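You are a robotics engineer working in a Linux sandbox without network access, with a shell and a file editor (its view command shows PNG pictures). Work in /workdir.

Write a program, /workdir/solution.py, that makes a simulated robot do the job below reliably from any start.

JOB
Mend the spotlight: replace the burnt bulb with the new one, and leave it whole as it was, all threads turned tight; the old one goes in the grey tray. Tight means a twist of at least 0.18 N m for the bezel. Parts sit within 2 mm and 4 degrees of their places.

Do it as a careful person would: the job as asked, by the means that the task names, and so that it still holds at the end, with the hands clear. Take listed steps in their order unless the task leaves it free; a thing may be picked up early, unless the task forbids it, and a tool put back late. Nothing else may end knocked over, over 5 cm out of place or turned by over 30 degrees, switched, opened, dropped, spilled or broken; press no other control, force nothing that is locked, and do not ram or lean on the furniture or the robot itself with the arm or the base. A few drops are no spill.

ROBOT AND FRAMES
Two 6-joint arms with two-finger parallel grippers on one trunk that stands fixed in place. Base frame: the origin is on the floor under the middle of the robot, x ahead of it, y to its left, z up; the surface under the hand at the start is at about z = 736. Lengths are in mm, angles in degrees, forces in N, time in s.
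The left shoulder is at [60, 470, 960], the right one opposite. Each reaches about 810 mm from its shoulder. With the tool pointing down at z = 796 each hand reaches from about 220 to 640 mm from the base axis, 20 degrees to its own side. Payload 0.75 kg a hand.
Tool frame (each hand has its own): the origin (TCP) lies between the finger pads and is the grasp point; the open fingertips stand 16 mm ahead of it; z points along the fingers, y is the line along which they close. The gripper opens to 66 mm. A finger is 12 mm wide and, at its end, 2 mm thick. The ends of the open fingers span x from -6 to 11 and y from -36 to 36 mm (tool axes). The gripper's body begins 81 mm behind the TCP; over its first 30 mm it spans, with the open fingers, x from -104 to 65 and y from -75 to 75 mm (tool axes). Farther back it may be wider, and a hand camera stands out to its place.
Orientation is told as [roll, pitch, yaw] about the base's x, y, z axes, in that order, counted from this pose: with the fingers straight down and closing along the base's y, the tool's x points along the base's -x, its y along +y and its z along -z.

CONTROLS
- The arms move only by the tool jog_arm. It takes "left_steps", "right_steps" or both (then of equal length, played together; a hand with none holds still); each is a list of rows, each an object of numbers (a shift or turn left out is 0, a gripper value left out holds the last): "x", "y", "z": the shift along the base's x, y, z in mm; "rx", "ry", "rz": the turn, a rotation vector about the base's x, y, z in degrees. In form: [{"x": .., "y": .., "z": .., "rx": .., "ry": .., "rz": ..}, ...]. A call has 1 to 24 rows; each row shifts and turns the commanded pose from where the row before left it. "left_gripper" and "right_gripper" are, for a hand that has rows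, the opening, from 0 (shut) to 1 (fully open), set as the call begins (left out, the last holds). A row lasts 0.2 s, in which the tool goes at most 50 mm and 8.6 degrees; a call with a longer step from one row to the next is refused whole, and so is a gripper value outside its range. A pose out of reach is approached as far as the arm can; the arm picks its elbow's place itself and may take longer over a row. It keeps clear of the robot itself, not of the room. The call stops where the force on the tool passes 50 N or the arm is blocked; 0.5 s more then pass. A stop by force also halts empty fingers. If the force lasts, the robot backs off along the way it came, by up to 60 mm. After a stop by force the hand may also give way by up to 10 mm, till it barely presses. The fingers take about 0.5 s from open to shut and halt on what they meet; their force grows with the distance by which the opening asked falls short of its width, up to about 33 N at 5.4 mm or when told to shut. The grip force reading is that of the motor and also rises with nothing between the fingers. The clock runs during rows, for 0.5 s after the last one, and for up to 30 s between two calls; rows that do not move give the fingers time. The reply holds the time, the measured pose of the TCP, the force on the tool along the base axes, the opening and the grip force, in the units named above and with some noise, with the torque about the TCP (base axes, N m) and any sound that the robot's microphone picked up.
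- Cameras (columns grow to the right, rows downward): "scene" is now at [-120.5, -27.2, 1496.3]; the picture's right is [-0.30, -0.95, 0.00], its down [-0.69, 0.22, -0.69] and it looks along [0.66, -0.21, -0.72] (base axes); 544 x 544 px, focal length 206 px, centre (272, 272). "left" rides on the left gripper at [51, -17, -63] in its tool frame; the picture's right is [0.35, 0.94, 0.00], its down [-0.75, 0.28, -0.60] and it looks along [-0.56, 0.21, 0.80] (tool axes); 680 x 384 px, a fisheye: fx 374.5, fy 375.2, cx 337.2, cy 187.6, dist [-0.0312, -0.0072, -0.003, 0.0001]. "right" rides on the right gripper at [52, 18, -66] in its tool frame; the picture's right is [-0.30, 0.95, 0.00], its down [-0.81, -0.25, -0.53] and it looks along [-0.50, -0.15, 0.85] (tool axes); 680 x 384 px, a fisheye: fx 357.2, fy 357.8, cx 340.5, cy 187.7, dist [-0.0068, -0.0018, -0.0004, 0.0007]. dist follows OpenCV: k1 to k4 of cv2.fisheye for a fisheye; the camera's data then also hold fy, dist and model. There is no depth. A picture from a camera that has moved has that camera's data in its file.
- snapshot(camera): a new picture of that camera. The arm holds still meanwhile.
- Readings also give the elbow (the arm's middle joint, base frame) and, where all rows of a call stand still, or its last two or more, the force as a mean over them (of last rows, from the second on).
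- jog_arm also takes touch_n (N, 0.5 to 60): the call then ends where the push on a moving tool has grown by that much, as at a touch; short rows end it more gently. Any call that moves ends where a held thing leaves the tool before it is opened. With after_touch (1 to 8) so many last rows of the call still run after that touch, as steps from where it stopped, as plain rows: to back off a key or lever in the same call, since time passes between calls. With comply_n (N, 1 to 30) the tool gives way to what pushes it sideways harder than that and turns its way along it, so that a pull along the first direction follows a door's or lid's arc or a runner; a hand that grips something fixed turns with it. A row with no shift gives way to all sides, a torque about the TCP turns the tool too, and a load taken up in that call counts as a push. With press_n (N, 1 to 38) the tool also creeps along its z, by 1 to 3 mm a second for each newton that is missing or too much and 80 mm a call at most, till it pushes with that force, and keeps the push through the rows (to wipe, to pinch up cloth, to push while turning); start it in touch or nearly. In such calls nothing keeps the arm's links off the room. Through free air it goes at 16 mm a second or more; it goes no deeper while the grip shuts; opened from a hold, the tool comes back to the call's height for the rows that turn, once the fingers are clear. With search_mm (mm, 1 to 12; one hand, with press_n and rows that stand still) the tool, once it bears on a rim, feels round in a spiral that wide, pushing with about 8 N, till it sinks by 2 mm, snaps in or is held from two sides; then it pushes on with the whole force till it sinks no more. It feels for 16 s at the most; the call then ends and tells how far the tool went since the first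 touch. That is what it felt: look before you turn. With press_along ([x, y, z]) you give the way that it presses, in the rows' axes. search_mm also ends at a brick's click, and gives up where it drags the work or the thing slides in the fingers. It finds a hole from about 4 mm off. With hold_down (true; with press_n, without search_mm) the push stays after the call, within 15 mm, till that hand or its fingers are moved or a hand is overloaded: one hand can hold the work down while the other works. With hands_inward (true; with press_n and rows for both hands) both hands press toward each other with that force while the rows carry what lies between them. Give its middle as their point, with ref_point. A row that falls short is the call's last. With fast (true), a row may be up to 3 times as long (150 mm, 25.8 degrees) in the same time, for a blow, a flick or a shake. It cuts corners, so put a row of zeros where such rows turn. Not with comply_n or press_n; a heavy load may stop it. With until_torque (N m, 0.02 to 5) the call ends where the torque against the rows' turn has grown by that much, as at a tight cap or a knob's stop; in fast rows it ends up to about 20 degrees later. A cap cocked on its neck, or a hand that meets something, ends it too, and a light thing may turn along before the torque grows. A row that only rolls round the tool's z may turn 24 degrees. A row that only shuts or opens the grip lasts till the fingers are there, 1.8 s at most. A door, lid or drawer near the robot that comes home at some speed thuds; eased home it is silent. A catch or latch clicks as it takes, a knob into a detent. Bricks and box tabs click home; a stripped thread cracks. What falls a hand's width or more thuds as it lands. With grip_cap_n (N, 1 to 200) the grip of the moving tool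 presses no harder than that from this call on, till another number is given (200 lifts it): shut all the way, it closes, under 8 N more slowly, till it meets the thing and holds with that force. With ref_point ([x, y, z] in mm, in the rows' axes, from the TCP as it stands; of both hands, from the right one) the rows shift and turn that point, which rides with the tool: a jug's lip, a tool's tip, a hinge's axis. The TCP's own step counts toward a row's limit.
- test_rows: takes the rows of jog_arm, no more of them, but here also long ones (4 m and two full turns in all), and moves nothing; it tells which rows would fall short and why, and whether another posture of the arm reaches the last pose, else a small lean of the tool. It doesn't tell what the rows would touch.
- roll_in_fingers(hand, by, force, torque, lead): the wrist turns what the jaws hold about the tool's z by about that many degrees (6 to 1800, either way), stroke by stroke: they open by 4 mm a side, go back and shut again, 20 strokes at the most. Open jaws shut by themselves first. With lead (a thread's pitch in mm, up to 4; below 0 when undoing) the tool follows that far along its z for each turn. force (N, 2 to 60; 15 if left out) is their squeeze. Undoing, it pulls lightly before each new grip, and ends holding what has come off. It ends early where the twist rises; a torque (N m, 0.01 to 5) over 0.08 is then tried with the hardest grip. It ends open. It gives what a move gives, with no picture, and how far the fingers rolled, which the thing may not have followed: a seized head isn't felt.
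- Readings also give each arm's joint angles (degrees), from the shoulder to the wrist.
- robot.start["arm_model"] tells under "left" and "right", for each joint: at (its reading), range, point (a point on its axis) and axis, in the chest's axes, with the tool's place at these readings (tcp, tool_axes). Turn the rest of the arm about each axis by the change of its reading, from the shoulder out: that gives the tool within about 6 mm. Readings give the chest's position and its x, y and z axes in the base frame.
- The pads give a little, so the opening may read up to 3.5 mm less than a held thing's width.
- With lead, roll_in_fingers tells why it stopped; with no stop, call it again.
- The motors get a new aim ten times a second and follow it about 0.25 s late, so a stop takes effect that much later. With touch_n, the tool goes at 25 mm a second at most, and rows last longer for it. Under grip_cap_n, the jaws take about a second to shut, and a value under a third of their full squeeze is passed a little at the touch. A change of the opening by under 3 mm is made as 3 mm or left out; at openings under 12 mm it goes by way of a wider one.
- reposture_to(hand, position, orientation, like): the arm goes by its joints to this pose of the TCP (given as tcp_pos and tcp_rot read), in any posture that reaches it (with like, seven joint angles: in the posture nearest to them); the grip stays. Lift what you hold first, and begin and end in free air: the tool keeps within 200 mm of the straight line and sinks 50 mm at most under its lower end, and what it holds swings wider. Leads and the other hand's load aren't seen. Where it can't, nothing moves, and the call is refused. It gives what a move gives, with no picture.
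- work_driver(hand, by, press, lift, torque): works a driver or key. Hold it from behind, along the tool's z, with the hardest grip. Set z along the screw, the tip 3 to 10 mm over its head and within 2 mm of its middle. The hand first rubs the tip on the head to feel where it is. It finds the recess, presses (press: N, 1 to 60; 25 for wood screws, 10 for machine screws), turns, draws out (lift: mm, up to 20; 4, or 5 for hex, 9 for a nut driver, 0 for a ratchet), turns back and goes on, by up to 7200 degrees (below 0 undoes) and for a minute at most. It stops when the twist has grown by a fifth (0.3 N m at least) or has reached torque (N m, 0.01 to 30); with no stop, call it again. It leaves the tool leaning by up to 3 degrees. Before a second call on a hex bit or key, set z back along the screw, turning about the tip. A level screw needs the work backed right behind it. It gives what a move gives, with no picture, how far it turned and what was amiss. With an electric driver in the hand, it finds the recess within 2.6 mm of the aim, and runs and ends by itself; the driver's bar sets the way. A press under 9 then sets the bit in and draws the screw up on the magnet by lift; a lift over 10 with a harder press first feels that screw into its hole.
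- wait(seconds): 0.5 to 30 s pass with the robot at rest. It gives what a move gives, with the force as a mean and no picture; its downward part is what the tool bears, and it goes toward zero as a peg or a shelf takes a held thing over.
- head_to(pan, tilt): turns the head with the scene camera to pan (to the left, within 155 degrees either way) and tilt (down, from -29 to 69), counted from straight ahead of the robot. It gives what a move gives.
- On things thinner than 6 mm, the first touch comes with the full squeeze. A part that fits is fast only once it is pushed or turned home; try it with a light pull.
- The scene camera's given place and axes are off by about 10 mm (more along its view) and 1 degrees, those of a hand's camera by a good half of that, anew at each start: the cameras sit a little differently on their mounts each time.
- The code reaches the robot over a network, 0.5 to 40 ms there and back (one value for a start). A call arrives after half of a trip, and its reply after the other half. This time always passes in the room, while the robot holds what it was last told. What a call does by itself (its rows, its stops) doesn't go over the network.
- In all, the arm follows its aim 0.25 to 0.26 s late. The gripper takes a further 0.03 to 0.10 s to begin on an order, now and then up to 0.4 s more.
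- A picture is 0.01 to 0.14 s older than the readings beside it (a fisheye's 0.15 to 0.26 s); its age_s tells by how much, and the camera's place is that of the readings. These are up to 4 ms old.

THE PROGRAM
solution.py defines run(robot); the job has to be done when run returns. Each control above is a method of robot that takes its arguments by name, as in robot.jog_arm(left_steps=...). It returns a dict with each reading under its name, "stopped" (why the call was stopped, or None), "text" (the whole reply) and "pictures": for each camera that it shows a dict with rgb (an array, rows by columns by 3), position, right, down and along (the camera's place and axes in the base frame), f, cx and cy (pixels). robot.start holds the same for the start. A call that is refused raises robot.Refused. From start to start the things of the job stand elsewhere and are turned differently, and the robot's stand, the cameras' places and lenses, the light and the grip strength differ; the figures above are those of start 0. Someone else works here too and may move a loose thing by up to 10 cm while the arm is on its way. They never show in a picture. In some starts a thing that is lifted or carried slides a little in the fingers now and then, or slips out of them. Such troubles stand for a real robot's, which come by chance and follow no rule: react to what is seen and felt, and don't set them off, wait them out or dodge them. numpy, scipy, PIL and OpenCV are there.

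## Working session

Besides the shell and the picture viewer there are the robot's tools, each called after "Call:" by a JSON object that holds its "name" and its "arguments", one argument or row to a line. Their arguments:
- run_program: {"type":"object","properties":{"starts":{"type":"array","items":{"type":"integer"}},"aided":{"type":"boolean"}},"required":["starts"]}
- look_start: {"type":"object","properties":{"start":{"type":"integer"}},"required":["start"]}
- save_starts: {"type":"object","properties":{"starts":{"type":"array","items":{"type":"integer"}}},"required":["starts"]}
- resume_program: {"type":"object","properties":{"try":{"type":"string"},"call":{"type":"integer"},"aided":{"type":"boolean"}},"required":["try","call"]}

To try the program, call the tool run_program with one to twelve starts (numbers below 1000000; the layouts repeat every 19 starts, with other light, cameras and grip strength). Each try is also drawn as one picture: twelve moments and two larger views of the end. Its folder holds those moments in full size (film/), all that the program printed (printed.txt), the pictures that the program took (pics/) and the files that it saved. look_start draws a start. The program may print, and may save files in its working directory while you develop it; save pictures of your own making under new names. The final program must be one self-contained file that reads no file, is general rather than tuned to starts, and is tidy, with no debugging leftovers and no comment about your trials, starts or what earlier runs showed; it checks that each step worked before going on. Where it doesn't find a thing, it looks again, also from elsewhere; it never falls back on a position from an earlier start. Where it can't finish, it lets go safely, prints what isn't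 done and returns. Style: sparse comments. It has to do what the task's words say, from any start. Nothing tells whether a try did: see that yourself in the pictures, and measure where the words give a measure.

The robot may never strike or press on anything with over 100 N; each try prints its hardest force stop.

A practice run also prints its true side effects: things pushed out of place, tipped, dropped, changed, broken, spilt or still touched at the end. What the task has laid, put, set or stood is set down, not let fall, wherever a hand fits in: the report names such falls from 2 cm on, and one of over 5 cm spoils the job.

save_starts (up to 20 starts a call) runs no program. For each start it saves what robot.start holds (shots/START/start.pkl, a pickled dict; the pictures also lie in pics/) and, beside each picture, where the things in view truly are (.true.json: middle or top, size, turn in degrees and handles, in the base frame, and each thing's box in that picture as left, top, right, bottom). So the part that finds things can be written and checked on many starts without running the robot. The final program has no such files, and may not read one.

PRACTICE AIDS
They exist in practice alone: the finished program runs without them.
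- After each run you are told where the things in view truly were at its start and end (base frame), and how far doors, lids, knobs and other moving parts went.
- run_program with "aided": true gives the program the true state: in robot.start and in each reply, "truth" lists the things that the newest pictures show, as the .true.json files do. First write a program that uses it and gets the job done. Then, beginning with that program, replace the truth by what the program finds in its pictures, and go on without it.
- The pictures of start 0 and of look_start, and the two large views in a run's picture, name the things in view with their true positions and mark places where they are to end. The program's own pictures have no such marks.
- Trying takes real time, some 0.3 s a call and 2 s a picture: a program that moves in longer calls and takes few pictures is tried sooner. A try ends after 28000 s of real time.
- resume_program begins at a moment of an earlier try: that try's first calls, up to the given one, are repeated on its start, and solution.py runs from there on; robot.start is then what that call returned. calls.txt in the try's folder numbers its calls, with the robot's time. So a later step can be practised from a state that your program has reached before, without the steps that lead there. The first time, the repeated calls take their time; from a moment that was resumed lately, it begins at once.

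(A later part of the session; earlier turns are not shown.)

```bash
cd /workdir/dev && cat src/30_solid.py src/35_shapes.py src/40_bench.py; cat rep.py
```

```text
class Shape:
    """A turned part: its section, the rims that show as edges and the walls that show in outline.

    Flats draw it out into a box with round corners.
    """

    CELL = 0.25

    def __init__(self, section, rims, walls=(), flats=(0, 0)):
        self.section, self.flats = np.array(section, float), np.r_[flats, 0.0]
        self.rims, self.walls = np.array(rims, float), np.array(walls, float).reshape(-1, 2, 2)
        self.radius, self.height = np.vstack([self.section, self.rims]).max(0)
        mirrored = np.vstack([self.section, self.section[::-1] * [-1, 1]]) + [self.radius + 1, 1]
        filled = np.zeros((mirrored.max(0)[::-1] / self.CELL).astype(int) + 5, np.uint8)
        for half in np.split(mirrored, 2):
            cv2.fillPoly(filled, [np.round(half / self.CELL).astype(np.int32)], 1)
        self.filled = cv2.erode(filled, np.ones((5, 5), np.uint8)) > 0
        self.rim_edges = np.hstack([self.ring(*rim) for rim in self.rims])
        sides = zip(self.section, np.roll(self.section, 1, 0))
        profile = np.vstack([np.linspace(a, b, int(norm(a - b) / 8) + 1, endpoint=False) for a, b in sides] + [self.rims])
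        self.skin = np.vstack([self.ring(*at)[0] for at in np.unique(profile, axis=0)])

    def ring(self, radius, z):
        out = heading(np.arange(0.5, 361))
        line = max(radius, 0.1) * out + np.sign(out) * self.flats + z * UP
        run = np.r_[0, np.cumsum(norm(np.diff(line, axis=0)))]
        at = np.linspace(0, run[-1], int(12 + run[-1] / 4), endpoint=False)
        index = np.searchsorted(run, at, "right") - 1
        tangents = unit(line[index + 1] - line[index])
        return line[index] + (at - run[index])[:, None] * tangents, tangents

    def holds(self, points):
        out = norm(np.maximum(np.abs(points[..., :2]) - self.flats[:2], 0))
        row = np.clip((points[..., 2] + 1) / self.CELL + 0.5, 0, len(self.filled) - 1)
        column = np.minimum((out + self.radius + 1) / self.CELL + 0.5, self.filled.shape[1] - 1)
        return self.filled[row.astype(int), column.astype(int)]

    def edges(self, eye):
        edges = [self.rim_edges]
        for (r0, z0), (r1, z1) in self.walls:
            grazing = (r0 + (eye[2] - z0) * (r1 - r0) / (z1 - z0)) / (norm(eye[:2]) + 1e-9)
            count = int(abs(z1 - z0) / 3) + 1
            for side in (-1, 1) if abs(grazing) < 0.9 else ():
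                out = heading(bearing_of(eye) + side * np.degrees(np.arccos(grazing)))
                along = (r1 - r0) * out + (z1 - z0) * UP
                points = r0 * out + z0 * UP + (np.arange(count)[:, None] + 0.5) / count * along
                edges.append((points, np.tile(unit(along), (count, 1))))
        return np.hstack(edges)


class Solid:
    """A shape at a place: the middle of its foot, its size and its axes."""

    def __init__(self, shape, foot, scale, frame=LEVEL):
        self.shape, self.foot, self.scale, self.frame = shape, np.array(foot, float), scale * np.ones(3), frame
        self.radius, self.height, self.axis = shape.radius * self.scale[0], shape.height * self.scale[2], frame[:, 2]
        self.middle, self.tilt = self.at(shape.height / 2), angle(self.axis, UP)
        self.bulk = np.hypot(self.radius + norm(self.scale * shape.flats), self.height / 2)
        self.match = 0.0

    def at(self, level):
        return self.foot + level * self.scale[2] * self.axis

    def moved(self, shift, R=LEVEL):
        return Solid(self.shape, shift + R @ self.foot, self.scale, R @ self.frame)

    def turned(self, R):
        return self.moved(self.middle - R @ self.middle, R)

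    def seen_from(self, p, R):
        return self.moved(-R.T @ p, R.T)

    def local(self, points):
        return (points - self.foot) @ self.frame / self.scale

    def skin(self):
        return self.foot + self.scale * self.shape.skin @ self.frame.T

    def distance(self, points):
        """From the upright hull of the shape; below zero inside it."""
        local = self.local(points)
        beyond = np.abs(local[..., :2]) - self.shape.flats[:2]
        out = norm(np.maximum(beyond, 0)) + np.minimum(beyond.max(-1), 0) - self.shape.radius
        return self.scale[0] * np.maximum(out, np.abs(local[..., 2] - self.shape.height / 2) - self.shape.height / 2)

    def edges(self, picture, others=(), anywhere=False):
        """Points on the edges that the camera can see, with their directions."""
        points, tangents = self.shape.edges(self.local(picture.place))
        points, tangents = self.foot + self.scale * points @ self.frame.T, tangents @ self.frame.T
        steps, toward = np.r_[0.8:8:0.8, 8:70:1.6, 70:160:5], unit(picture.place - self.middle)
        way = points[:, None] + steps[:, None] * unit(picture.place - points)[:, None]
        seen = np.ones(len(points), bool) if anywhere else picture.shows(points)
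        for solid in (self, *others):
            if norm(np.cross(solid.middle - self.middle, toward)) < solid.bulk + self.bulk:
                seen[seen] = ~solid.shape.holds(solid.local(way[seen])).any(1)
        return points[seen], tangents[seen]


def across(picture, points, tangents):
    pixels = picture.project(points)
    return pixels, unit(picture.project(points + 0.1 * tangents) - pixels)[..., ::-1] * [1, -1]


@functools.lru_cache(32)
def grain(picture, blur):
    """The direction of the picture's edges as a doubled angle, spread over some pixels."""
    gx, gy = (cv2.Sobel(picture.soft, -1, dx, 1 - dx) / 8 for dx in (1, 0))
    xx, yy, xy = (gx * gx).sum(2), (gy * gy).sum(2), (gx * gy).sum(2)
    doubled = np.dstack([xx - yy, 2 * xy]) / (xx + yy + 40)[..., None]
    return cv2.GaussianBlur(doubled, (0, 0), blur) * np.float32(np.hypot(1, blur / 1.6))


def outline_scores(solid, pictures, shifts, slack, others):
    """How well the solid's edges lie on the pictures' edges at each shift."""
    total, count, whole = np.zeros(len(shifts)), np.zeros(len(shifts)), 1.0
    for picture in pictures:
        points, tangents = solid.edges(picture, others, anywhere=True)
        n = across(picture, points, tangents)[1]
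        moved = points + shifts[:, None]
        seen = picture.shows(moved)
        blur = max(0.7, round(2 * slack * picture.focal[0] / norm(solid.middle - picture.place)) / 2)
        fits = sample(grain(picture, blur), picture.project(moved)) * np.c_[n[:, 0] ** 2 - n[:, 1] ** 2, 2 * n[:, 0] * n[:, 1]]
        total += (np.minimum(fits.sum(-1), 1) * seen).sum(1)
        count += seen.sum(1)
        whole = max(whole, len(points))
    return total / (count + 0.3 * whole)


def peaks(scores, places, count, apart):
    """The indices of the best scores whose places lie apart."""
    scores, best = scores.astype(float), []
    while len(best) < count and np.isfinite(scores.max()):
        best.append(scores.argmax())
        scores[norm(places - places[best[-1]]) < apart] = -np.inf
    return best


def lattice(reach, step):
    return step * np.array(list(itertools.product(*[np.arange(-int(r / step), int(r / step) + 1) for r in reach])), float)


def nearest_edges(picture, pixels, normals, reach):
    """For each pixel the offset of the likeliest edge along its normal, and how clear it is."""
    steps = np.arange(-np.ceil(reach) - 1.5, np.ceil(reach) + 1.51, 0.5)
    line, side = pixels[:, None] + steps[:, None] * normals[:, None], (normals[:, ::-1] * [1.5, -1.5])[:, None]
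    left, right = sample(picture.soft, line + side), sample(picture.soft, line - side)
    colours = (left + right + sample(picture.soft, line)) / 3
    strength, steps = norm(colours[:, 2:] - colours[:, :-2]), steps[2:-2]
    before, here, after = strength[:, :-2], strength[:, 1:-1], strength[:, 2:]
    peak = (here >= before) & (here > after) & (here > 0.6 * norm(left - right)[:, 2:-2])
    clear = peak * here ** 2 / (here ** 2 + 12)
    best = (clear * here ** 0.3 * np.exp(-(steps / reach) ** 2)).argmax(1)
    b, h, a, clear = (v[np.arange(len(best)), best] for v in (before, here, after, clear))
    return steps[best] + np.clip(0.25 * (a - b) / np.maximum(2 * h - a - b, 1e-6), -0.25, 0.25), clear


def refine(solid, pictures, shift, swing=(0, 0, 0), size=0.0, others=(), slack=2.5):
    """Pulls the solid onto the pictures' edges; shift, swing and size tell how freely."""
    spread = np.r_[shift, swing, [size] * 3] + 1e-5
    done = np.zeros(9)
    for reach in np.r_[slack, np.geomspace(slack, 0.6, 6), 0.6]:
        H, g, hits, count = np.diag(spread ** -2), -done / spread ** 2, 0.0, 0
        for picture in pictures:
            points, tangents = solid.edges(picture, others)
            if len(points) < 5:
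                continue
            pixels, normals = across(picture, points, tangents)
            span = max(2.0, reach * picture.focal[0] / norm(solid.middle - picture.place))
            off, clear = nearest_edges(picture, pixels, normals, span)
            slope = np.array([np.sum((picture.project(points + d) - pixels) * normals, 1) for d in 0.1 * np.eye(3)]).T * 10
            J = np.c_[slope, np.radians(np.cross(points - solid.middle, slope)), solid.scale * solid.local(points) * (slope @ solid.frame)]
            weight = clear / (1 + (off / (0.6 * span)) ** 2) ** 2 / span ** 2
            H, g = H + J.T * weight @ J, g + J.T * weight @ off
            hits, count = hits + np.sum(clear * np.exp(-(off / (0.8 * span)) ** 2)), count + len(points)
        step = np.linalg.solve(H, g)
        done += step
        solid = Solid(solid.shape, solid.foot + step[:3], solid.scale * (1 + step[6:]), solid.frame).turned(turn(step[3:6]))
    solid.match = hits / (count + 8)
    return solid


def fit(guesses, pictures, reach, swing=(0, 0, 0), size=0.0, others=(), step=2.0, tries=4):
    """Finds a solid within reach of one of the guesses."""
    shifts, starts = lattice(reach, step), []
    for guess in guesses:
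        scores = outline_scores(guess, pictures, shifts, step / 2, others)
        starts += [(scores[i], guess.moved(shifts[i])) for i in peaks(scores, shifts, tries, 1.5 * step)]
    starts.sort(key=lambda start: -start[0])
    fits = [refine(start, pictures, reach, swing, size, others, max(2.5, step)) for _, start in starts[:tries]]
    return max(fits, key=lambda found: found.match)


BEZEL = Shape([(23.5, 0), (27.6, 0), (27.5, 60), (25.6, 63), (19.4, 63), (19.4, 58.6), (23.5, 58.6)],
              [(27.6, 0), (27.5, 60), (25.6, 63), (19.4, 63), (19.4, 58.6)], [(27.6, 0), (27.5, 60)])
BULB = Shape([(0, 0), (10.5, 0), (11.9, 1.3), (11.9, 20.2), (9.9, 22.2), (0, 22.2)],
             [(11.9, 1.3), (11.9, 20.2), (9.9, 22.2)], [(11.9, 1.3), (11.9, 20.2)])
REFLECTOR = Shape([(13, 0), (16, 0), (16, 8), (21.8, 20.6), (21.9, 32), (18.7, 32), (18.7, 24), (4.7, 8.7), (13, 6)],
                  [(16, 0), (21.8, 20.6), (21.9, 32), (18.7, 32), (21.9, 39.6), (4.7, 8.7)],
                  [(16, 0), (16, 8), (16, 8), (21.8, 20.6), (21.8, 20.6), (21.9, 39.6)])
NECK = Shape([(0, 0), (23.2, 0), (23.2, 7.6), (21.5, 9.4), (13.7, 9.4), (12.3, 8), (12.3, 1.5), (0, 1.5)],
             [(23.2, 0), (21.5, 9.4), (13.7, 9.4), (12.3, 8), (12.3, 1.5)])
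BODY = Shape([(0, 0), (6, 0), (6, 35), (3, 37.9), (0, 37.9)], [(6, 35)], flats=(34, 19))
BOARD = Shape([(0, 0), (1, 0), (1, 21), (0, 21)], [(1, 0), (1, 21)], flats=(61.2, 42.3))
TRAY = Shape([(0, 0), (7, 0), (10, 4), (10, 25), (7.3, 25), (7.3, 4), (0, 4)], [(8.5, 1.5), (10, 24.5), (7.3, 25), (7.3, 4)], flats=(40, 33))


def hues(picture, low, high, saturation):
    hue, strength, value = cv2.split(cv2.cvtColor(picture.soft / 255, cv2.COLOR_RGB2HSV))
    return (hue > low) & (hue < high) & (strength > saturation) & (value > 0.2)


def orange(picture):
    return hues(picture, 10, 38, 0.64)


def gold(picture):
    return hues(picture, 40, 72, 0.42) & dark(picture, 0.85)


def dark(picture, share=0.45):
    value = picture.soft.max(2)
    return value < share * np.percentile(value, 75)


def busy(picture):
    level = np.log(picture.soft + 25)
    return np.hypot(cv2.Sobel(level, -1, 1, 0), cv2.Sobel(level, -1, 0, 1)).max(2) > 0.2


def tones(picture):
    """Greenness, warmth and brightness of each pixel on a log scale."""
    return np.log(cv2.GaussianBlur(picture.soft, (0, 0), 1.2) + 10) @ np.float32([[-0.5, 1, 0], [1, 0, 1], [-0.5, -1, 0]])


def best_views(pictures, solid, count=5):
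    skin = solid.skin()[::7]
    worth = {p: p.shows(skin).mean() ** 3 / norm(p.place - solid.middle) for p in pictures if p.shows(skin).mean() > 0.4}
    return sorted(worth, key=worth.get, reverse=True)[:count]


def votes(tint, pictures, places, radius):
    """How much of a ball at each place shows this tint, over the pictures that show it."""
    total, count = 0.0, 0.0
    for picture in pictures:
        seen = picture.shows(places)
        if seen.any():
            blur = 0.5 * radius * picture.focal[0] / np.median(norm(places[seen] - picture.place))
            total = total + seen * sample(cv2.GaussianBlur(np.float32(tint(picture)), (0, 0), blur), picture.project(places))
        count = count + seen
    return total / (count + 0.7)


def spot_lamp(picture):
    """The lamp's rough place in a scene picture: orange on a dark body on the green table."""
    places = np.array([480, 0, TABLE_ABOUT]) + lattice((220, 400, 0), 4)
    share = lambda tint, around: np.mean([votes(tint, [picture], places + step, 10) for step in around], 0) * 1.7
    green = lambda p: hues(p, 65, 215, 0.05) & ~dark(p, 0.65)
    scores = share(orange, [[-25, 0, 55], [-25, 0, 80], [-10, 18, 70], [-10, -18, 70]])
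    scores *= np.minimum(share(dark, [[0, 38, 33]]), share(dark, [[0, -38, 33]])) + 0.1
    scores *= share(green, np.vstack([r * heading(np.arange(80, 281, 20)) for r in (100, 140)])) ** 2
    dbg("spot", scores[peaks(scores, places, 2, 50)])
    return places[scores.argmax()] if scores.max() > 0.04 else None


def back_plane(points, lamp):
    """A point and the normal of the leaflet that leans behind the lamp."""
    points = points[(points[:, 2] > lamp[2] + 20) & (points[:, 0] > lamp[0] + 40) & (norm(points - lamp) < 400)]
    if len(points) < 20:
        raise Trouble("the room behind the lamp was not made out")
    a, b, c = np.random.default_rng(0).choice(points, (3, 500))
    normals = unit(np.cross(b - a, c - a))
    close = (np.abs(points @ normals.T - np.sum(a * normals, 1)) < 4) & (np.abs(normals[:, 0]) > 0.6)
    points = points[close[:, close.sum(0).argmax()]]
    normal = np.linalg.svd(points - points.mean(0), full_matrices=False)[2][2]
    return points.mean(0), -np.sign(normal[0]) * normal


class Bench:
    """The table round the lamp: where it is bare, and what stands about on it."""

    CELL = 3.0

    def __init__(self, pictures, points, lamp):
        self.height = lamp[2]
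        self.back, self.normal = back_plane(points, lamp)
        ring, self.colour = lamp + np.vstack([r * heading(np.arange(70, 291, 5)) for r in (90, 110, 130, 150)]), {}
        for arm in {p.arm for p in pictures}:
            seen = np.vstack([sample(tones(p), p.project(ring))[p.shows(ring)] for p in pictures if p.arm is arm])
            self.colour[arm] = np.median(seen[seen[:, 2] <= max(GLARE, np.percentile(seen[:, 2], 40))], 0)
        self.cells = lamp + self.CELL * np.mgrid[-110:111, -170:171, :1][..., 0].transpose(1, 2, 0)
        shown = np.array([p.shows(self.cells) for p in pictures])
        plain = np.sum(shown & [sample(np.float32(self.plain(p)), p.project(self.cells)) > 0.5 for p in pictures], 0)
        bare = (plain >= 0.7 + 0.25 * shown.sum(0)) & ((self.cells - self.back) @ self.normal > 3)
        patches = ndimage.label(ndimage.binary_opening(bare, iterations=2))[0]
        specks = ndimage.label((patches == 0) | ~np.isin(patches, patches[norm(self.cells - lamp) < 110]))[0]
        self.bare = (specks == 0) | (np.bincount(specks.ravel())[specks] < 6)
        hull = cv2.convexHull(np.argwhere(self.bare)[:, ::-1].astype(np.int32))
        self.top = cv2.fillConvexPoly(np.zeros(self.bare.shape, np.uint8), hull, 1) > 0
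        self.margin = self.CELL * ndimage.distance_transform_edt(self.bare)
        self.clutter = np.zeros((0, 3))

    def plain(self, picture):
        tone = tones(picture)
        green, warm, bright = cv2.split(tone - self.colour[picture.arm])
        return ((np.abs(green) < 0.07) | (tone[..., 2] > GLARE)) & (np.abs(warm) < 0.14) & (bright > -0.6) & ~busy(picture)

    def grey(self, picture):
        tone = tones(picture)
        green, warm, bright = cv2.split(tone - self.colour[picture.arm])
        return (green < -0.04) & (np.abs(warm) < 0.15) & (bright > -0.8) & (tone[..., 2] < GLARE)

    def note_clutter(self, known):
        """Takes all that is neither bare table nor a known solid for an obstacle."""
        taken = ~self.bare & np.all([solid.distance(self.cells + 10 * UP) > 25 for solid in known], 0)
        border = self.cells[taken & ~ndimage.binary_erosion(taken, border_value=1)][::2]
        tops = self.cells[::5, ::5] + np.where(taken[::5, ::5, None], 40, -5) * UP
        side = unit(np.cross(self.normal, UP))
        leaflet = self.back + lattice((450, 220, 0), 12) @ [side, np.cross(side, self.normal), self.normal]
        self.clutter = np.vstack([border + 10 * UP, border + 25 * UP, border + 40 * UP, *tops, leaflet[leaflet[:, 2] > self.height]])
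import sys,glob,pickle,re,numpy as np
np.set_printoptions(precision=1, suppress=True, linewidth=200)
N=['bezel','reflector','lens','burnt bulb','new bulb','scrap tray','lamp body']
for d in sorted(sum([glob.glob(f'/workdir/runs/{a}*' if '_' not in a else f'/workdir/runs/{a}') for a in sys.argv[1:]],[])):
    log=pickle.load(open(d+'/log.pkl','rb')); L=open(d+'/dbg.txt').read().split('\n'); print('==',d.split('/')[-1],len(log))
    T={};first={};ev=[];worst=(0,0,0);F=(0,0); last={}
    for i,(n,kw,r) in enumerate(log):
        h='left' if 'left_steps' in kw or kw.get('camera')=='left' or kw.get('hand')=='left' else 'right'
        if h+'_ft_force' in r: F=max(F,(round(np.linalg.norm(r[h+'_ft_force'])),i)); held=r[h+'_grasp_force']>8
        for t in r.get('truth') or []:
            m=t['name']
            if m not in N: continue
            first.setdefault(m,t)
            if m in T:
                dv=np.array(t['centre'])-T[m]['centre']
                if np.linalg.norm(dv)>6 and (not held) and (last[m]>i-2 or m in('scrap tray','lamp body') or abs(dv[2])<2): ev.append(f"{i} {m} moved {dv} tilt {t['tilt']}")
                elif t['tilt']>7 and abs(t['tilt']-T[m]['tilt'])>4: ev.append(f"{i} {m} tilt {t['tilt']}")
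            T[m]=t; last[m]=i
            if m=='lamp body': worst=max(worst,(t['centre'][2]-first[m]['centre'][2],t['tilt'],i))
    for l in L:
        if 'PRINT' in l or l.startswith('  [') and 'torque' not in l or 'Error' in l or 'Failure:' in l or 'Trouble:' in l: print('  ',l.strip()[:200])
    if ev: print('  events:','; '.join(ev))
    w=[];c=0
    for l in L:
        if re.match(r'#\d+ seat ',l): c+=1
        if re.match(r'#\d+ down ',l) and c: w.append(c-1); c=0
    tw=[float(l.split()[3]) for l in L if re.match(r'#\d+ (run|stop|step) ',l)]
    lo={}
    for l in L:
        m=re.match(r'#(\d+) (seated|hold same|neck|search) ?([a-z ]*) ?\[.*?(?: m |\] )(\d\.\d+)',l)
        if m: k=m[2][:4]+' '+m[3].strip()[:3]; lo[k]=min(lo.get(k,9),float(m[4]))
    print('  lamp lift/tilt',worst,'F',F,'wiggles',w,'twist',tw and (max(tw),tw[-1]),[l[l.index('['):] for l in L if 'END' in l])
    print('  ',' '.join(f'{k}:{v}' for k,v in lo.items()))
    if all(m in T for m in N):
        c=lambda D,m:np.array(D[m]['centre'])
        print('   final',*[m[:3]+str(c(T,m)-c(T,'lamp body')-c(first,m2)+c(first,'lamp body')) for m,m2 in(('bezel','bezel'),('reflector','reflector'),('lens','lens'),('new bulb','burnt bulb'))],'old',c(T,'burnt bulb')-c(T,'scrap tray'))
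```

```bash
cd /workdir/dev && cat src/20_cam.py; ls /workdir/runs | tail -5; grep -n "seat \|entry\|deep\|down" /workdir/runs/025_start0/dbg.txt | cut -c1-150
```

```text
def sample(image, pixels):
    flat = pixels.reshape(-1, 2).astype(np.float32)
    count = len(flat)
    flat = np.resize(flat, (count // 1000 + 1, 1000, 2))
    values = cv2.remap(image, flat, None, cv2.INTER_LINEAR, borderMode=cv2.BORDER_REPLICATE)
    return values.reshape((-1,) + image.shape[2:])[:count].reshape(pixels.shape[:-1] + image.shape[2:])


def finger_edges(width):
    """The three edges that outline each fingertip in the hand camera, in tool axes."""
    far, near = np.array([-1.7, width / 2, TIP]), np.array([8.3, width / 2, TIP])
    outer = near + [0, 1.6, 0]
    edges = np.array([(far + [-6.6, 0, -30], far), (far, near), (outer, outer + [6.1, 12.8, -30])])
    return np.array([edges, edges[:, ::-1] * [1, -1, 1]])


class Picture:
    """A picture with the means to go between its pixels and the room."""

    def __init__(self, data, arm=None):
        self.rgb, self.arm = np.ascontiguousarray(data["rgb"], np.uint8), arm
        self.size = np.array(self.rgb.shape[1::-1])
        self.focal = np.array([data["f"], data.get("fy", data["f"])], float)
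        self.centre = np.array([data["cx"], data["cy"]], float)
        self.bend = np.r_[np.array(data["dist"])[::-1], 1] if data.get("model") == "fisheye" else None
        self.told = np.array(data["position"], float), turn(turn_of(np.array([data[k] for k in ("right", "down", "along")]).T))
        if arm:
            tool = self.told[1] @ arm.given_mount[1].T
            self.q, self.width = arm.angles_at(arm.q, self.told[0] - tool @ arm.given_mount[0], tool), arm.width
        self.soft = cv2.GaussianBlur(self.rgb.astype(np.float32), (0, 0), 0.8)
        self.locate()

    def locate(self):
        self.place, self.axes = self.told
        if self.arm:
            self.tcp, self.tool = self.arm.pose(self.q)
            self.place, self.axes = self.tcp + self.tool @ self.arm.mount[0], self.tool @ self.arm.mount[1]

    def lens(self, local):
        if self.bend is None:
            return self.centre + self.focal * local[..., :2] / np.maximum(local[..., 2:], 1e-3)
        side = norm(local[..., :2]) + 1e-9
        theta = np.minimum(np.arctan2(side, local[..., 2]), 1.45)
        return self.centre + self.focal * local[..., :2] * (theta * np.polyval(self.bend, theta ** 2) / side)[..., None]

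    def sight(self, pixels):
        flat = (pixels - self.centre) / self.focal
        side = norm(flat)[..., None] + 1e-9
        theta = np.arctan(side)
        if self.bend is not None:
            for _ in range(12):
                theta = side / np.polyval(self.bend, theta ** 2)
        return np.concatenate([flat / side * np.sin(theta), np.cos(theta)], -1)

    def project(self, points):
        return self.lens((points - self.place) @ self.axes)

    def rays(self, pixels):
        return self.sight(pixels) @ self.axes.T

    def shows(self, points, margin=5.0):
        """Which points lie inside the picture and are not behind a finger."""
        pixels = self.project(points)
        seen = ((pixels > margin) & (pixels < self.size - 1 - margin)).all(-1)
        if self.arm:
            seen &= norm((pixels - self.centre) / self.focal) < 1.0
            eye, local = self.arm.mount[0], (points - self.tcp) @ self.tool
            rays = unit(local - eye)
            for edges in finger_edges(self.width):
                normals = unit(np.cross(edges[:, 0] - eye, edges[:, 1] - eye))
                covered = (rays @ normals.T > -margin / self.focal[0]).all(-1)
                seen &= ~covered | (np.abs(local[..., 1]) < self.width / 2 - 0.5) & (local[..., 2] < TIP)
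        return seen


def fit_fingers(pictures, mount, spread):
    """Corrects the camera's mount by the outline of the fingers; gives the correction and its weight."""
    picture = pictures[0]
    bright = np.array([p.soft.max(2) for p in pictures])
    mean = bright.mean(0)
    high = np.percentile(bright, 75, axis=0)
    dark = (high < np.percentile(high, 12) + 45).astype(np.float32)
    edges = finger_edges(picture.width).reshape(-1, 2, 3)
    along = np.linspace(0.15, 0.85, 10)[:, None, None]
    points = (edges[:, 0] + along * (edges[:, 1] - edges[:, 0])).reshape(-1, 3)
    tangents = np.tile(unit(edges[:, 1] - edges[:, 0]), (10, 1))

    def outline(change, points=points):
        return picture.lens((points - mount[0] - change[:3]) @ turn(change[3:]) @ mount[1])

    def outward(change):
        return unit(outline(change, points + 0.1 * tangents) - outline(change))[:, ::-1] * [1, -1]

    shifts = np.array(list(itertools.product(np.arange(-18, 18.1, 1.5), repeat=3)))
    pixels, normals = picture.lens((points - mount[0] - shifts[:, None]) @ mount[1]), outward(np.zeros(6))
    blurred = cv2.GaussianBlur(dark, (0, 0), 3)
    contrast = (sample(blurred, pixels - 5 * normals) - sample(blurred, pixels + 5 * normals)).mean(1)
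    change = np.r_[shifts[contrast.argmax()], 0, 0, 0]
    for reach in (9, 6, 4, 3):
        pixels, normals, steps = outline(change), outward(change), np.arange(-reach, reach + 0.01, 0.1)
        line = pixels[:, None] + steps[:, None] * normals[:, None]
        off = steps[(sample(mean, line + normals[:, None]) - sample(mean, line - normals[:, None])).argmax(1)]
        weight = 0.3 / (1 + (3 * off / reach) ** 2) ** 2
        J = np.array([np.sum((outline(change + d) - pixels) * normals, 1) / 0.01 for d in 0.01 * np.eye(6)]).T
        information = J.T * weight @ J
        change += np.linalg.solve(information + np.diag(spread ** -2), J.T * weight @ off - change / spread ** 2)
    if np.median(np.abs(off)) > 1.2:
        raise Trouble("the fingers were not made out in the hand camera")
    dbg("fingers", change, contrast.max(), np.median(np.abs(off)))
    return change, information, dark


def match_features(pictures, hidden):
    """Features followed through the pictures: the picture, track and ray of each sighting."""
    sift, found = cv2.SIFT_create(1500, contrastThreshold=0.02, enable_precise_upscale=True), []
    for picture in pictures:
        keys, looks = sift.detectAndCompute(cv2.cvtColor(picture.rgb, cv2.COLOR_RGB2GRAY), (~hidden).astype(np.uint8))
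        small = [i for i, key in enumerate(keys) if key.size < 12]
        if len(small) < 30:
            found.append((np.zeros((0, 3)), np.zeros((0, 128))))
        else:
            found.append((picture.sight(np.array([keys[i].pt for i in small])), unit(np.sqrt(looks[small]))))
    first, links = np.cumsum([0] + [len(rays) for rays, _ in found]), []
    for i, j in itertools.combinations(np.nonzero(np.diff(first))[0], 2):
        apart = 1 - found[i][1] @ found[j][1].T
        nearest, two = apart.argmin(1), np.partition(apart, 1, 1)
        a = np.nonzero((two[:, 0] < 0.6 * two[:, 1]) & (apart.argmin(0)[nearest] == np.arange(len(nearest))))[0]
        if len(a) < 18:
            continue
        u, v = found[i][0][a], found[j][0][nearest[a]]
        agree = cv2.findEssentialMat(u[:, :2] / u[:, 2:], v[:, :2] / v[:, 2:], np.eye(3), cv2.RANSAC, 0.999, 0.004)[1]
        if agree is not None and agree.sum() >= 14:
            a = a[agree.ravel() > 0]
            links.append(np.c_[a + first[i], nearest[a] + first[j]])
    if len(links) < len(pictures):
        raise Trouble("the pictures have too little in common to calibrate the arm")
    links = np.vstack(links)
    graph = sparse.coo_matrix((np.ones(len(links)), links.T), (first[-1], first[-1]))
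    track = sparse.csgraph.connected_components(graph, directed=False)[1]
    keep = np.bincount(track)[track] >= 3
    view = np.repeat(np.arange(len(found)), np.diff(first))
    return view[keep], np.unique(track[keep], return_inverse=True)[1], np.vstack([rays for rays, _ in found])[keep]


def calibrate(arm, pictures):
    """Finds the joints' zero errors and the camera's mount by bundle adjustment; gives the points seen."""
    mount = arm.given_mount
    spread = np.array([0.05, 1.0, 1.0, 4.0, 4.0, 4.0, 6.0, 6.0, 6.0, 0.5, 0.5, 0.5])
    by_fingers, information, dark = fit_fingers(pictures, mount, spread[6:])
    view, track, sights = match_features(pictures, ndimage.binary_dilation(dark, iterations=8))
    gather = sparse.coo_matrix((np.ones(len(track)), (track, np.arange(len(track))))).tocsr()
    total = lambda each: (gather @ each.reshape(len(track), -1)).reshape((-1,) + each.shape[1:])
    x, points = np.r_[np.zeros(6), by_fingers], None
    for tolerance in np.maximum(30 * 0.8 ** np.arange(32), 0.6):
        arm.offset, arm.mount = x[:6].copy(), (mount[0] + x[6:9], turn(x[9:]) @ mount[1])
        shifts, turns = np.zeros((2, len(pictures), 12, 3))
        for i, picture in enumerate(pictures):
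            picture.locate()
            J = arm.chain(picture.q + arm.offset)[2]
            turns[i, :6], turns[i, 9:] = np.radians(J[3:].T), np.radians(picture.tool.T)
            shifts[i, :6], shifts[i, 6:9] = J[:3].T + np.cross(turns[i, :6], picture.place - picture.tcp), picture.tool.T
        eyes = np.array([p.place for p in pictures])[view]
        rays = np.einsum("nij,nj->ni", np.array([p.axes for p in pictures])[view], sights)
        if points is None:
            across = np.eye(3) - 0.995 * rays[:, :, None] * rays[:, None]
            points = np.linalg.solve(total(across), total(across @ (eyes + 300 * rays)[..., None]))[..., 0]
        toward, far = unit(points[track] - eyes), norm(points[track] - eyes)
        error = 360 * (toward - rays)
        weight = (0.3 / (tolerance ** 2 + norm(error) ** 2) * (norm(error) < 8 * tolerance))[:, None, None]
        by_point = 360 * (np.eye(3) - toward[:, :, None] * toward[:, None]) / far[:, None, None]
        by_x = -shifts[view] @ by_point - 360 * np.cross(turns[view], rays[:, None])
        inverse = np.linalg.inv(total(weight * by_point @ by_point) + 1e-4 / tolerance ** 2 * np.eye(3))
        mixed, pull = total(weight * by_x @ by_point), total(weight * by_point @ error[..., None])
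        H = np.einsum("nik,njk->ij", weight * by_x, by_x) - np.einsum("nik,njk->ij", mixed @ inverse, mixed) + np.diag(spread ** -2)
        g = np.einsum("nik,nk->i", weight * by_x, error) - (mixed @ inverse @ pull).sum(0)[:, 0] + x / spread ** 2
        H[6:, 6:] += information
        g[6:] += information @ (x[6:] - by_fingers)
        step = -np.linalg.solve(H, g)
        x += step
        points -= np.clip((inverse @ (pull + (step @ mixed)[..., None]))[..., 0], -60, 60)
    good = total(1.0 * (norm(error) < 1.2))
    dbg("calib", x, "sd", np.sqrt(np.diag(np.linalg.inv(H)))[1:9], len(track), good.sum(), np.median(norm(error)))
    if good.sum() < 400 or np.median(norm(error)) > 1.5:
        raise Trouble("the arm's calibration did not settle")
    return points[(good >= 3) & (np.trace(inverse, axis1=1, axis2=2) < 40)]


def align(arm, points, mark, known_points, known_mark):
    """Shifts and turns the arm's frame so that what it saw lies on what the other arm saw; gives the turn."""
    tree = spatial.cKDTree(known_points - known_mark)
    yaw = max(np.arange(-4, 4.05, 0.1), key=lambda a: np.exp(-tree.query((points - mark) @ turn(a * UP).T)[0] ** 2 / 9).sum())
    arm.offset[0] += yaw * arm.axes[0, 2]
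    arm.origin = known_mark - arm.shoulder - turn(yaw * UP) @ (mark - arm.shoulder)
    return turn(yaw * UP)

024_start4
025_start0
025_start1
025_start13
025_start2
54:#225 down [ 1.3 -0.  -0.7] [-0.  -0.4  0.2] w 57.9 Tz 0.01
67:#265 down [ 0.6 -1.1 -0.2] [-0.1 -0.3  0.1] w 45.8 Tz 0.05
91:#346 down [3.1 1.5 0.9] [ 0.4 -0.4 -0.2] w 24.3 Tz 0.04
107:#383 down [2.5 1.5 0.7] [-0.1 -0.1 -0.3] w 24.3 Tz -0.07
123:#432 entry [ 0.4 -0.3  3.2] [0.2 0.1 0. ] w 24.3 Tz 0.01
124:#433 seat [ 0.5 -0.3  0.3] [ 0.  -0.1 -0.1] w 24.3 Tz -0.04
125:#433 down [ 0.5 -0.3  0.3] [ 0.  -0.1 -0.1] w 24.3 Tz -0.04
141:#485 entry [0.2 0.  1.5] [-0.1 -0.1  0.1] w 45.8 Tz -0.02
142:#486 seat [ 1.1 -0.7  6.5] [-0.5 -0.6  0.1] w 45.8 Tz -0.01
143:#487 seat [ 0.6 -0.4  6.5] [-0.3 -0.5  0.1] w 45.8 Tz 0.05
144:#488 seat [-0.1 -0.3  6.3] [-0.3 -0.3  0.1] w 45.8 Tz -0.1
145:#489 seat [-1.1  0.9  6.5] [-0.1 -0.1  0. ] w 45.8 Tz -0.01
146:#490 seat [ 0.9 -0.8  6.2] [ 0.   0.1 -0. ] w 45.8 Tz -0.02
147:#491 seat [ 1.3 -1.   5.9] [-0.3 -0.3 -0. ] w 45.8 Tz -0.01
148:#492 seat [ 1.4 -0.8  5.9] [-0.4 -0.3 -0.1] w 45.8 Tz -0.04
149:#493 seat [-0.4  0.2  6.6] [-0.3 -0.5 -0.1] w 45.8 Tz -0.02
150:#494 seat [-1.  -0.6  6.5] [-0.2 -0.2  0. ] w 45.8 Tz -0.05
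151:#495 seat [ 0.4 -0.9  6.3] [-0.7 -0.3 -0.2] w 45.8 Tz -0.05
152:#496 seat [ 1.3 -1.1  6.4] [-0.1  0.1  0.3] w 45.8 Tz -0.01
153:#497 seat [ 1.5 -1.5  6.3] [ 0.  -0.2  0.2] w 45.8 Tz 0.01
154:#498 seat [ 1.8 -1.3  6.2] [-0.2 -0.1 -0.3] w 45.8 Tz 0.03
155:#499 seat [-1.   0.6  6.6] [-0.3 -0.6  0.3] w 45.8 Tz -0.02
156:#500 seat [-1.4  0.1  6.6] [-0.2 -0.4  0.3] w 45.8 Tz 0.01
157:#501 seat [-1.1  1.   6.4] [-0.2 -0.1  0.1] w 45.8 Tz 0.02
158:#502 seat [ 3.1 -0.9  6.6] [ 0.   0.2 -0. ] w 45.8 Tz 0.02
159:#503 seat [ 2.8 -1.3  6.5] [ 0.2 -0.1  0.2] w 45.8 Tz -0.05
160:#504 down [ 2.9 -0.7  6.6] [-0.2 -0.   0.1] w 45.8 Tz -0.02
179:#569 entry [ 0.  -0.3  2.5] [-0.2  0.3 -0. ] w 57.5 Tz 0.03
180:#571 deep [ 0.5 -0.6  7.9] [-0.   0.  -0.1] w 57.5 Tz 0.01
181:#572 seat [ 0.7 -0.9  0.9] [-0.1 -0.1 -0.1] w 57.5 Tz -0.02
182:#572 down [ 0.7 -0.9  0.9] [-0.1 -0.1 -0.1] w 57.5 Tz -0.02
```

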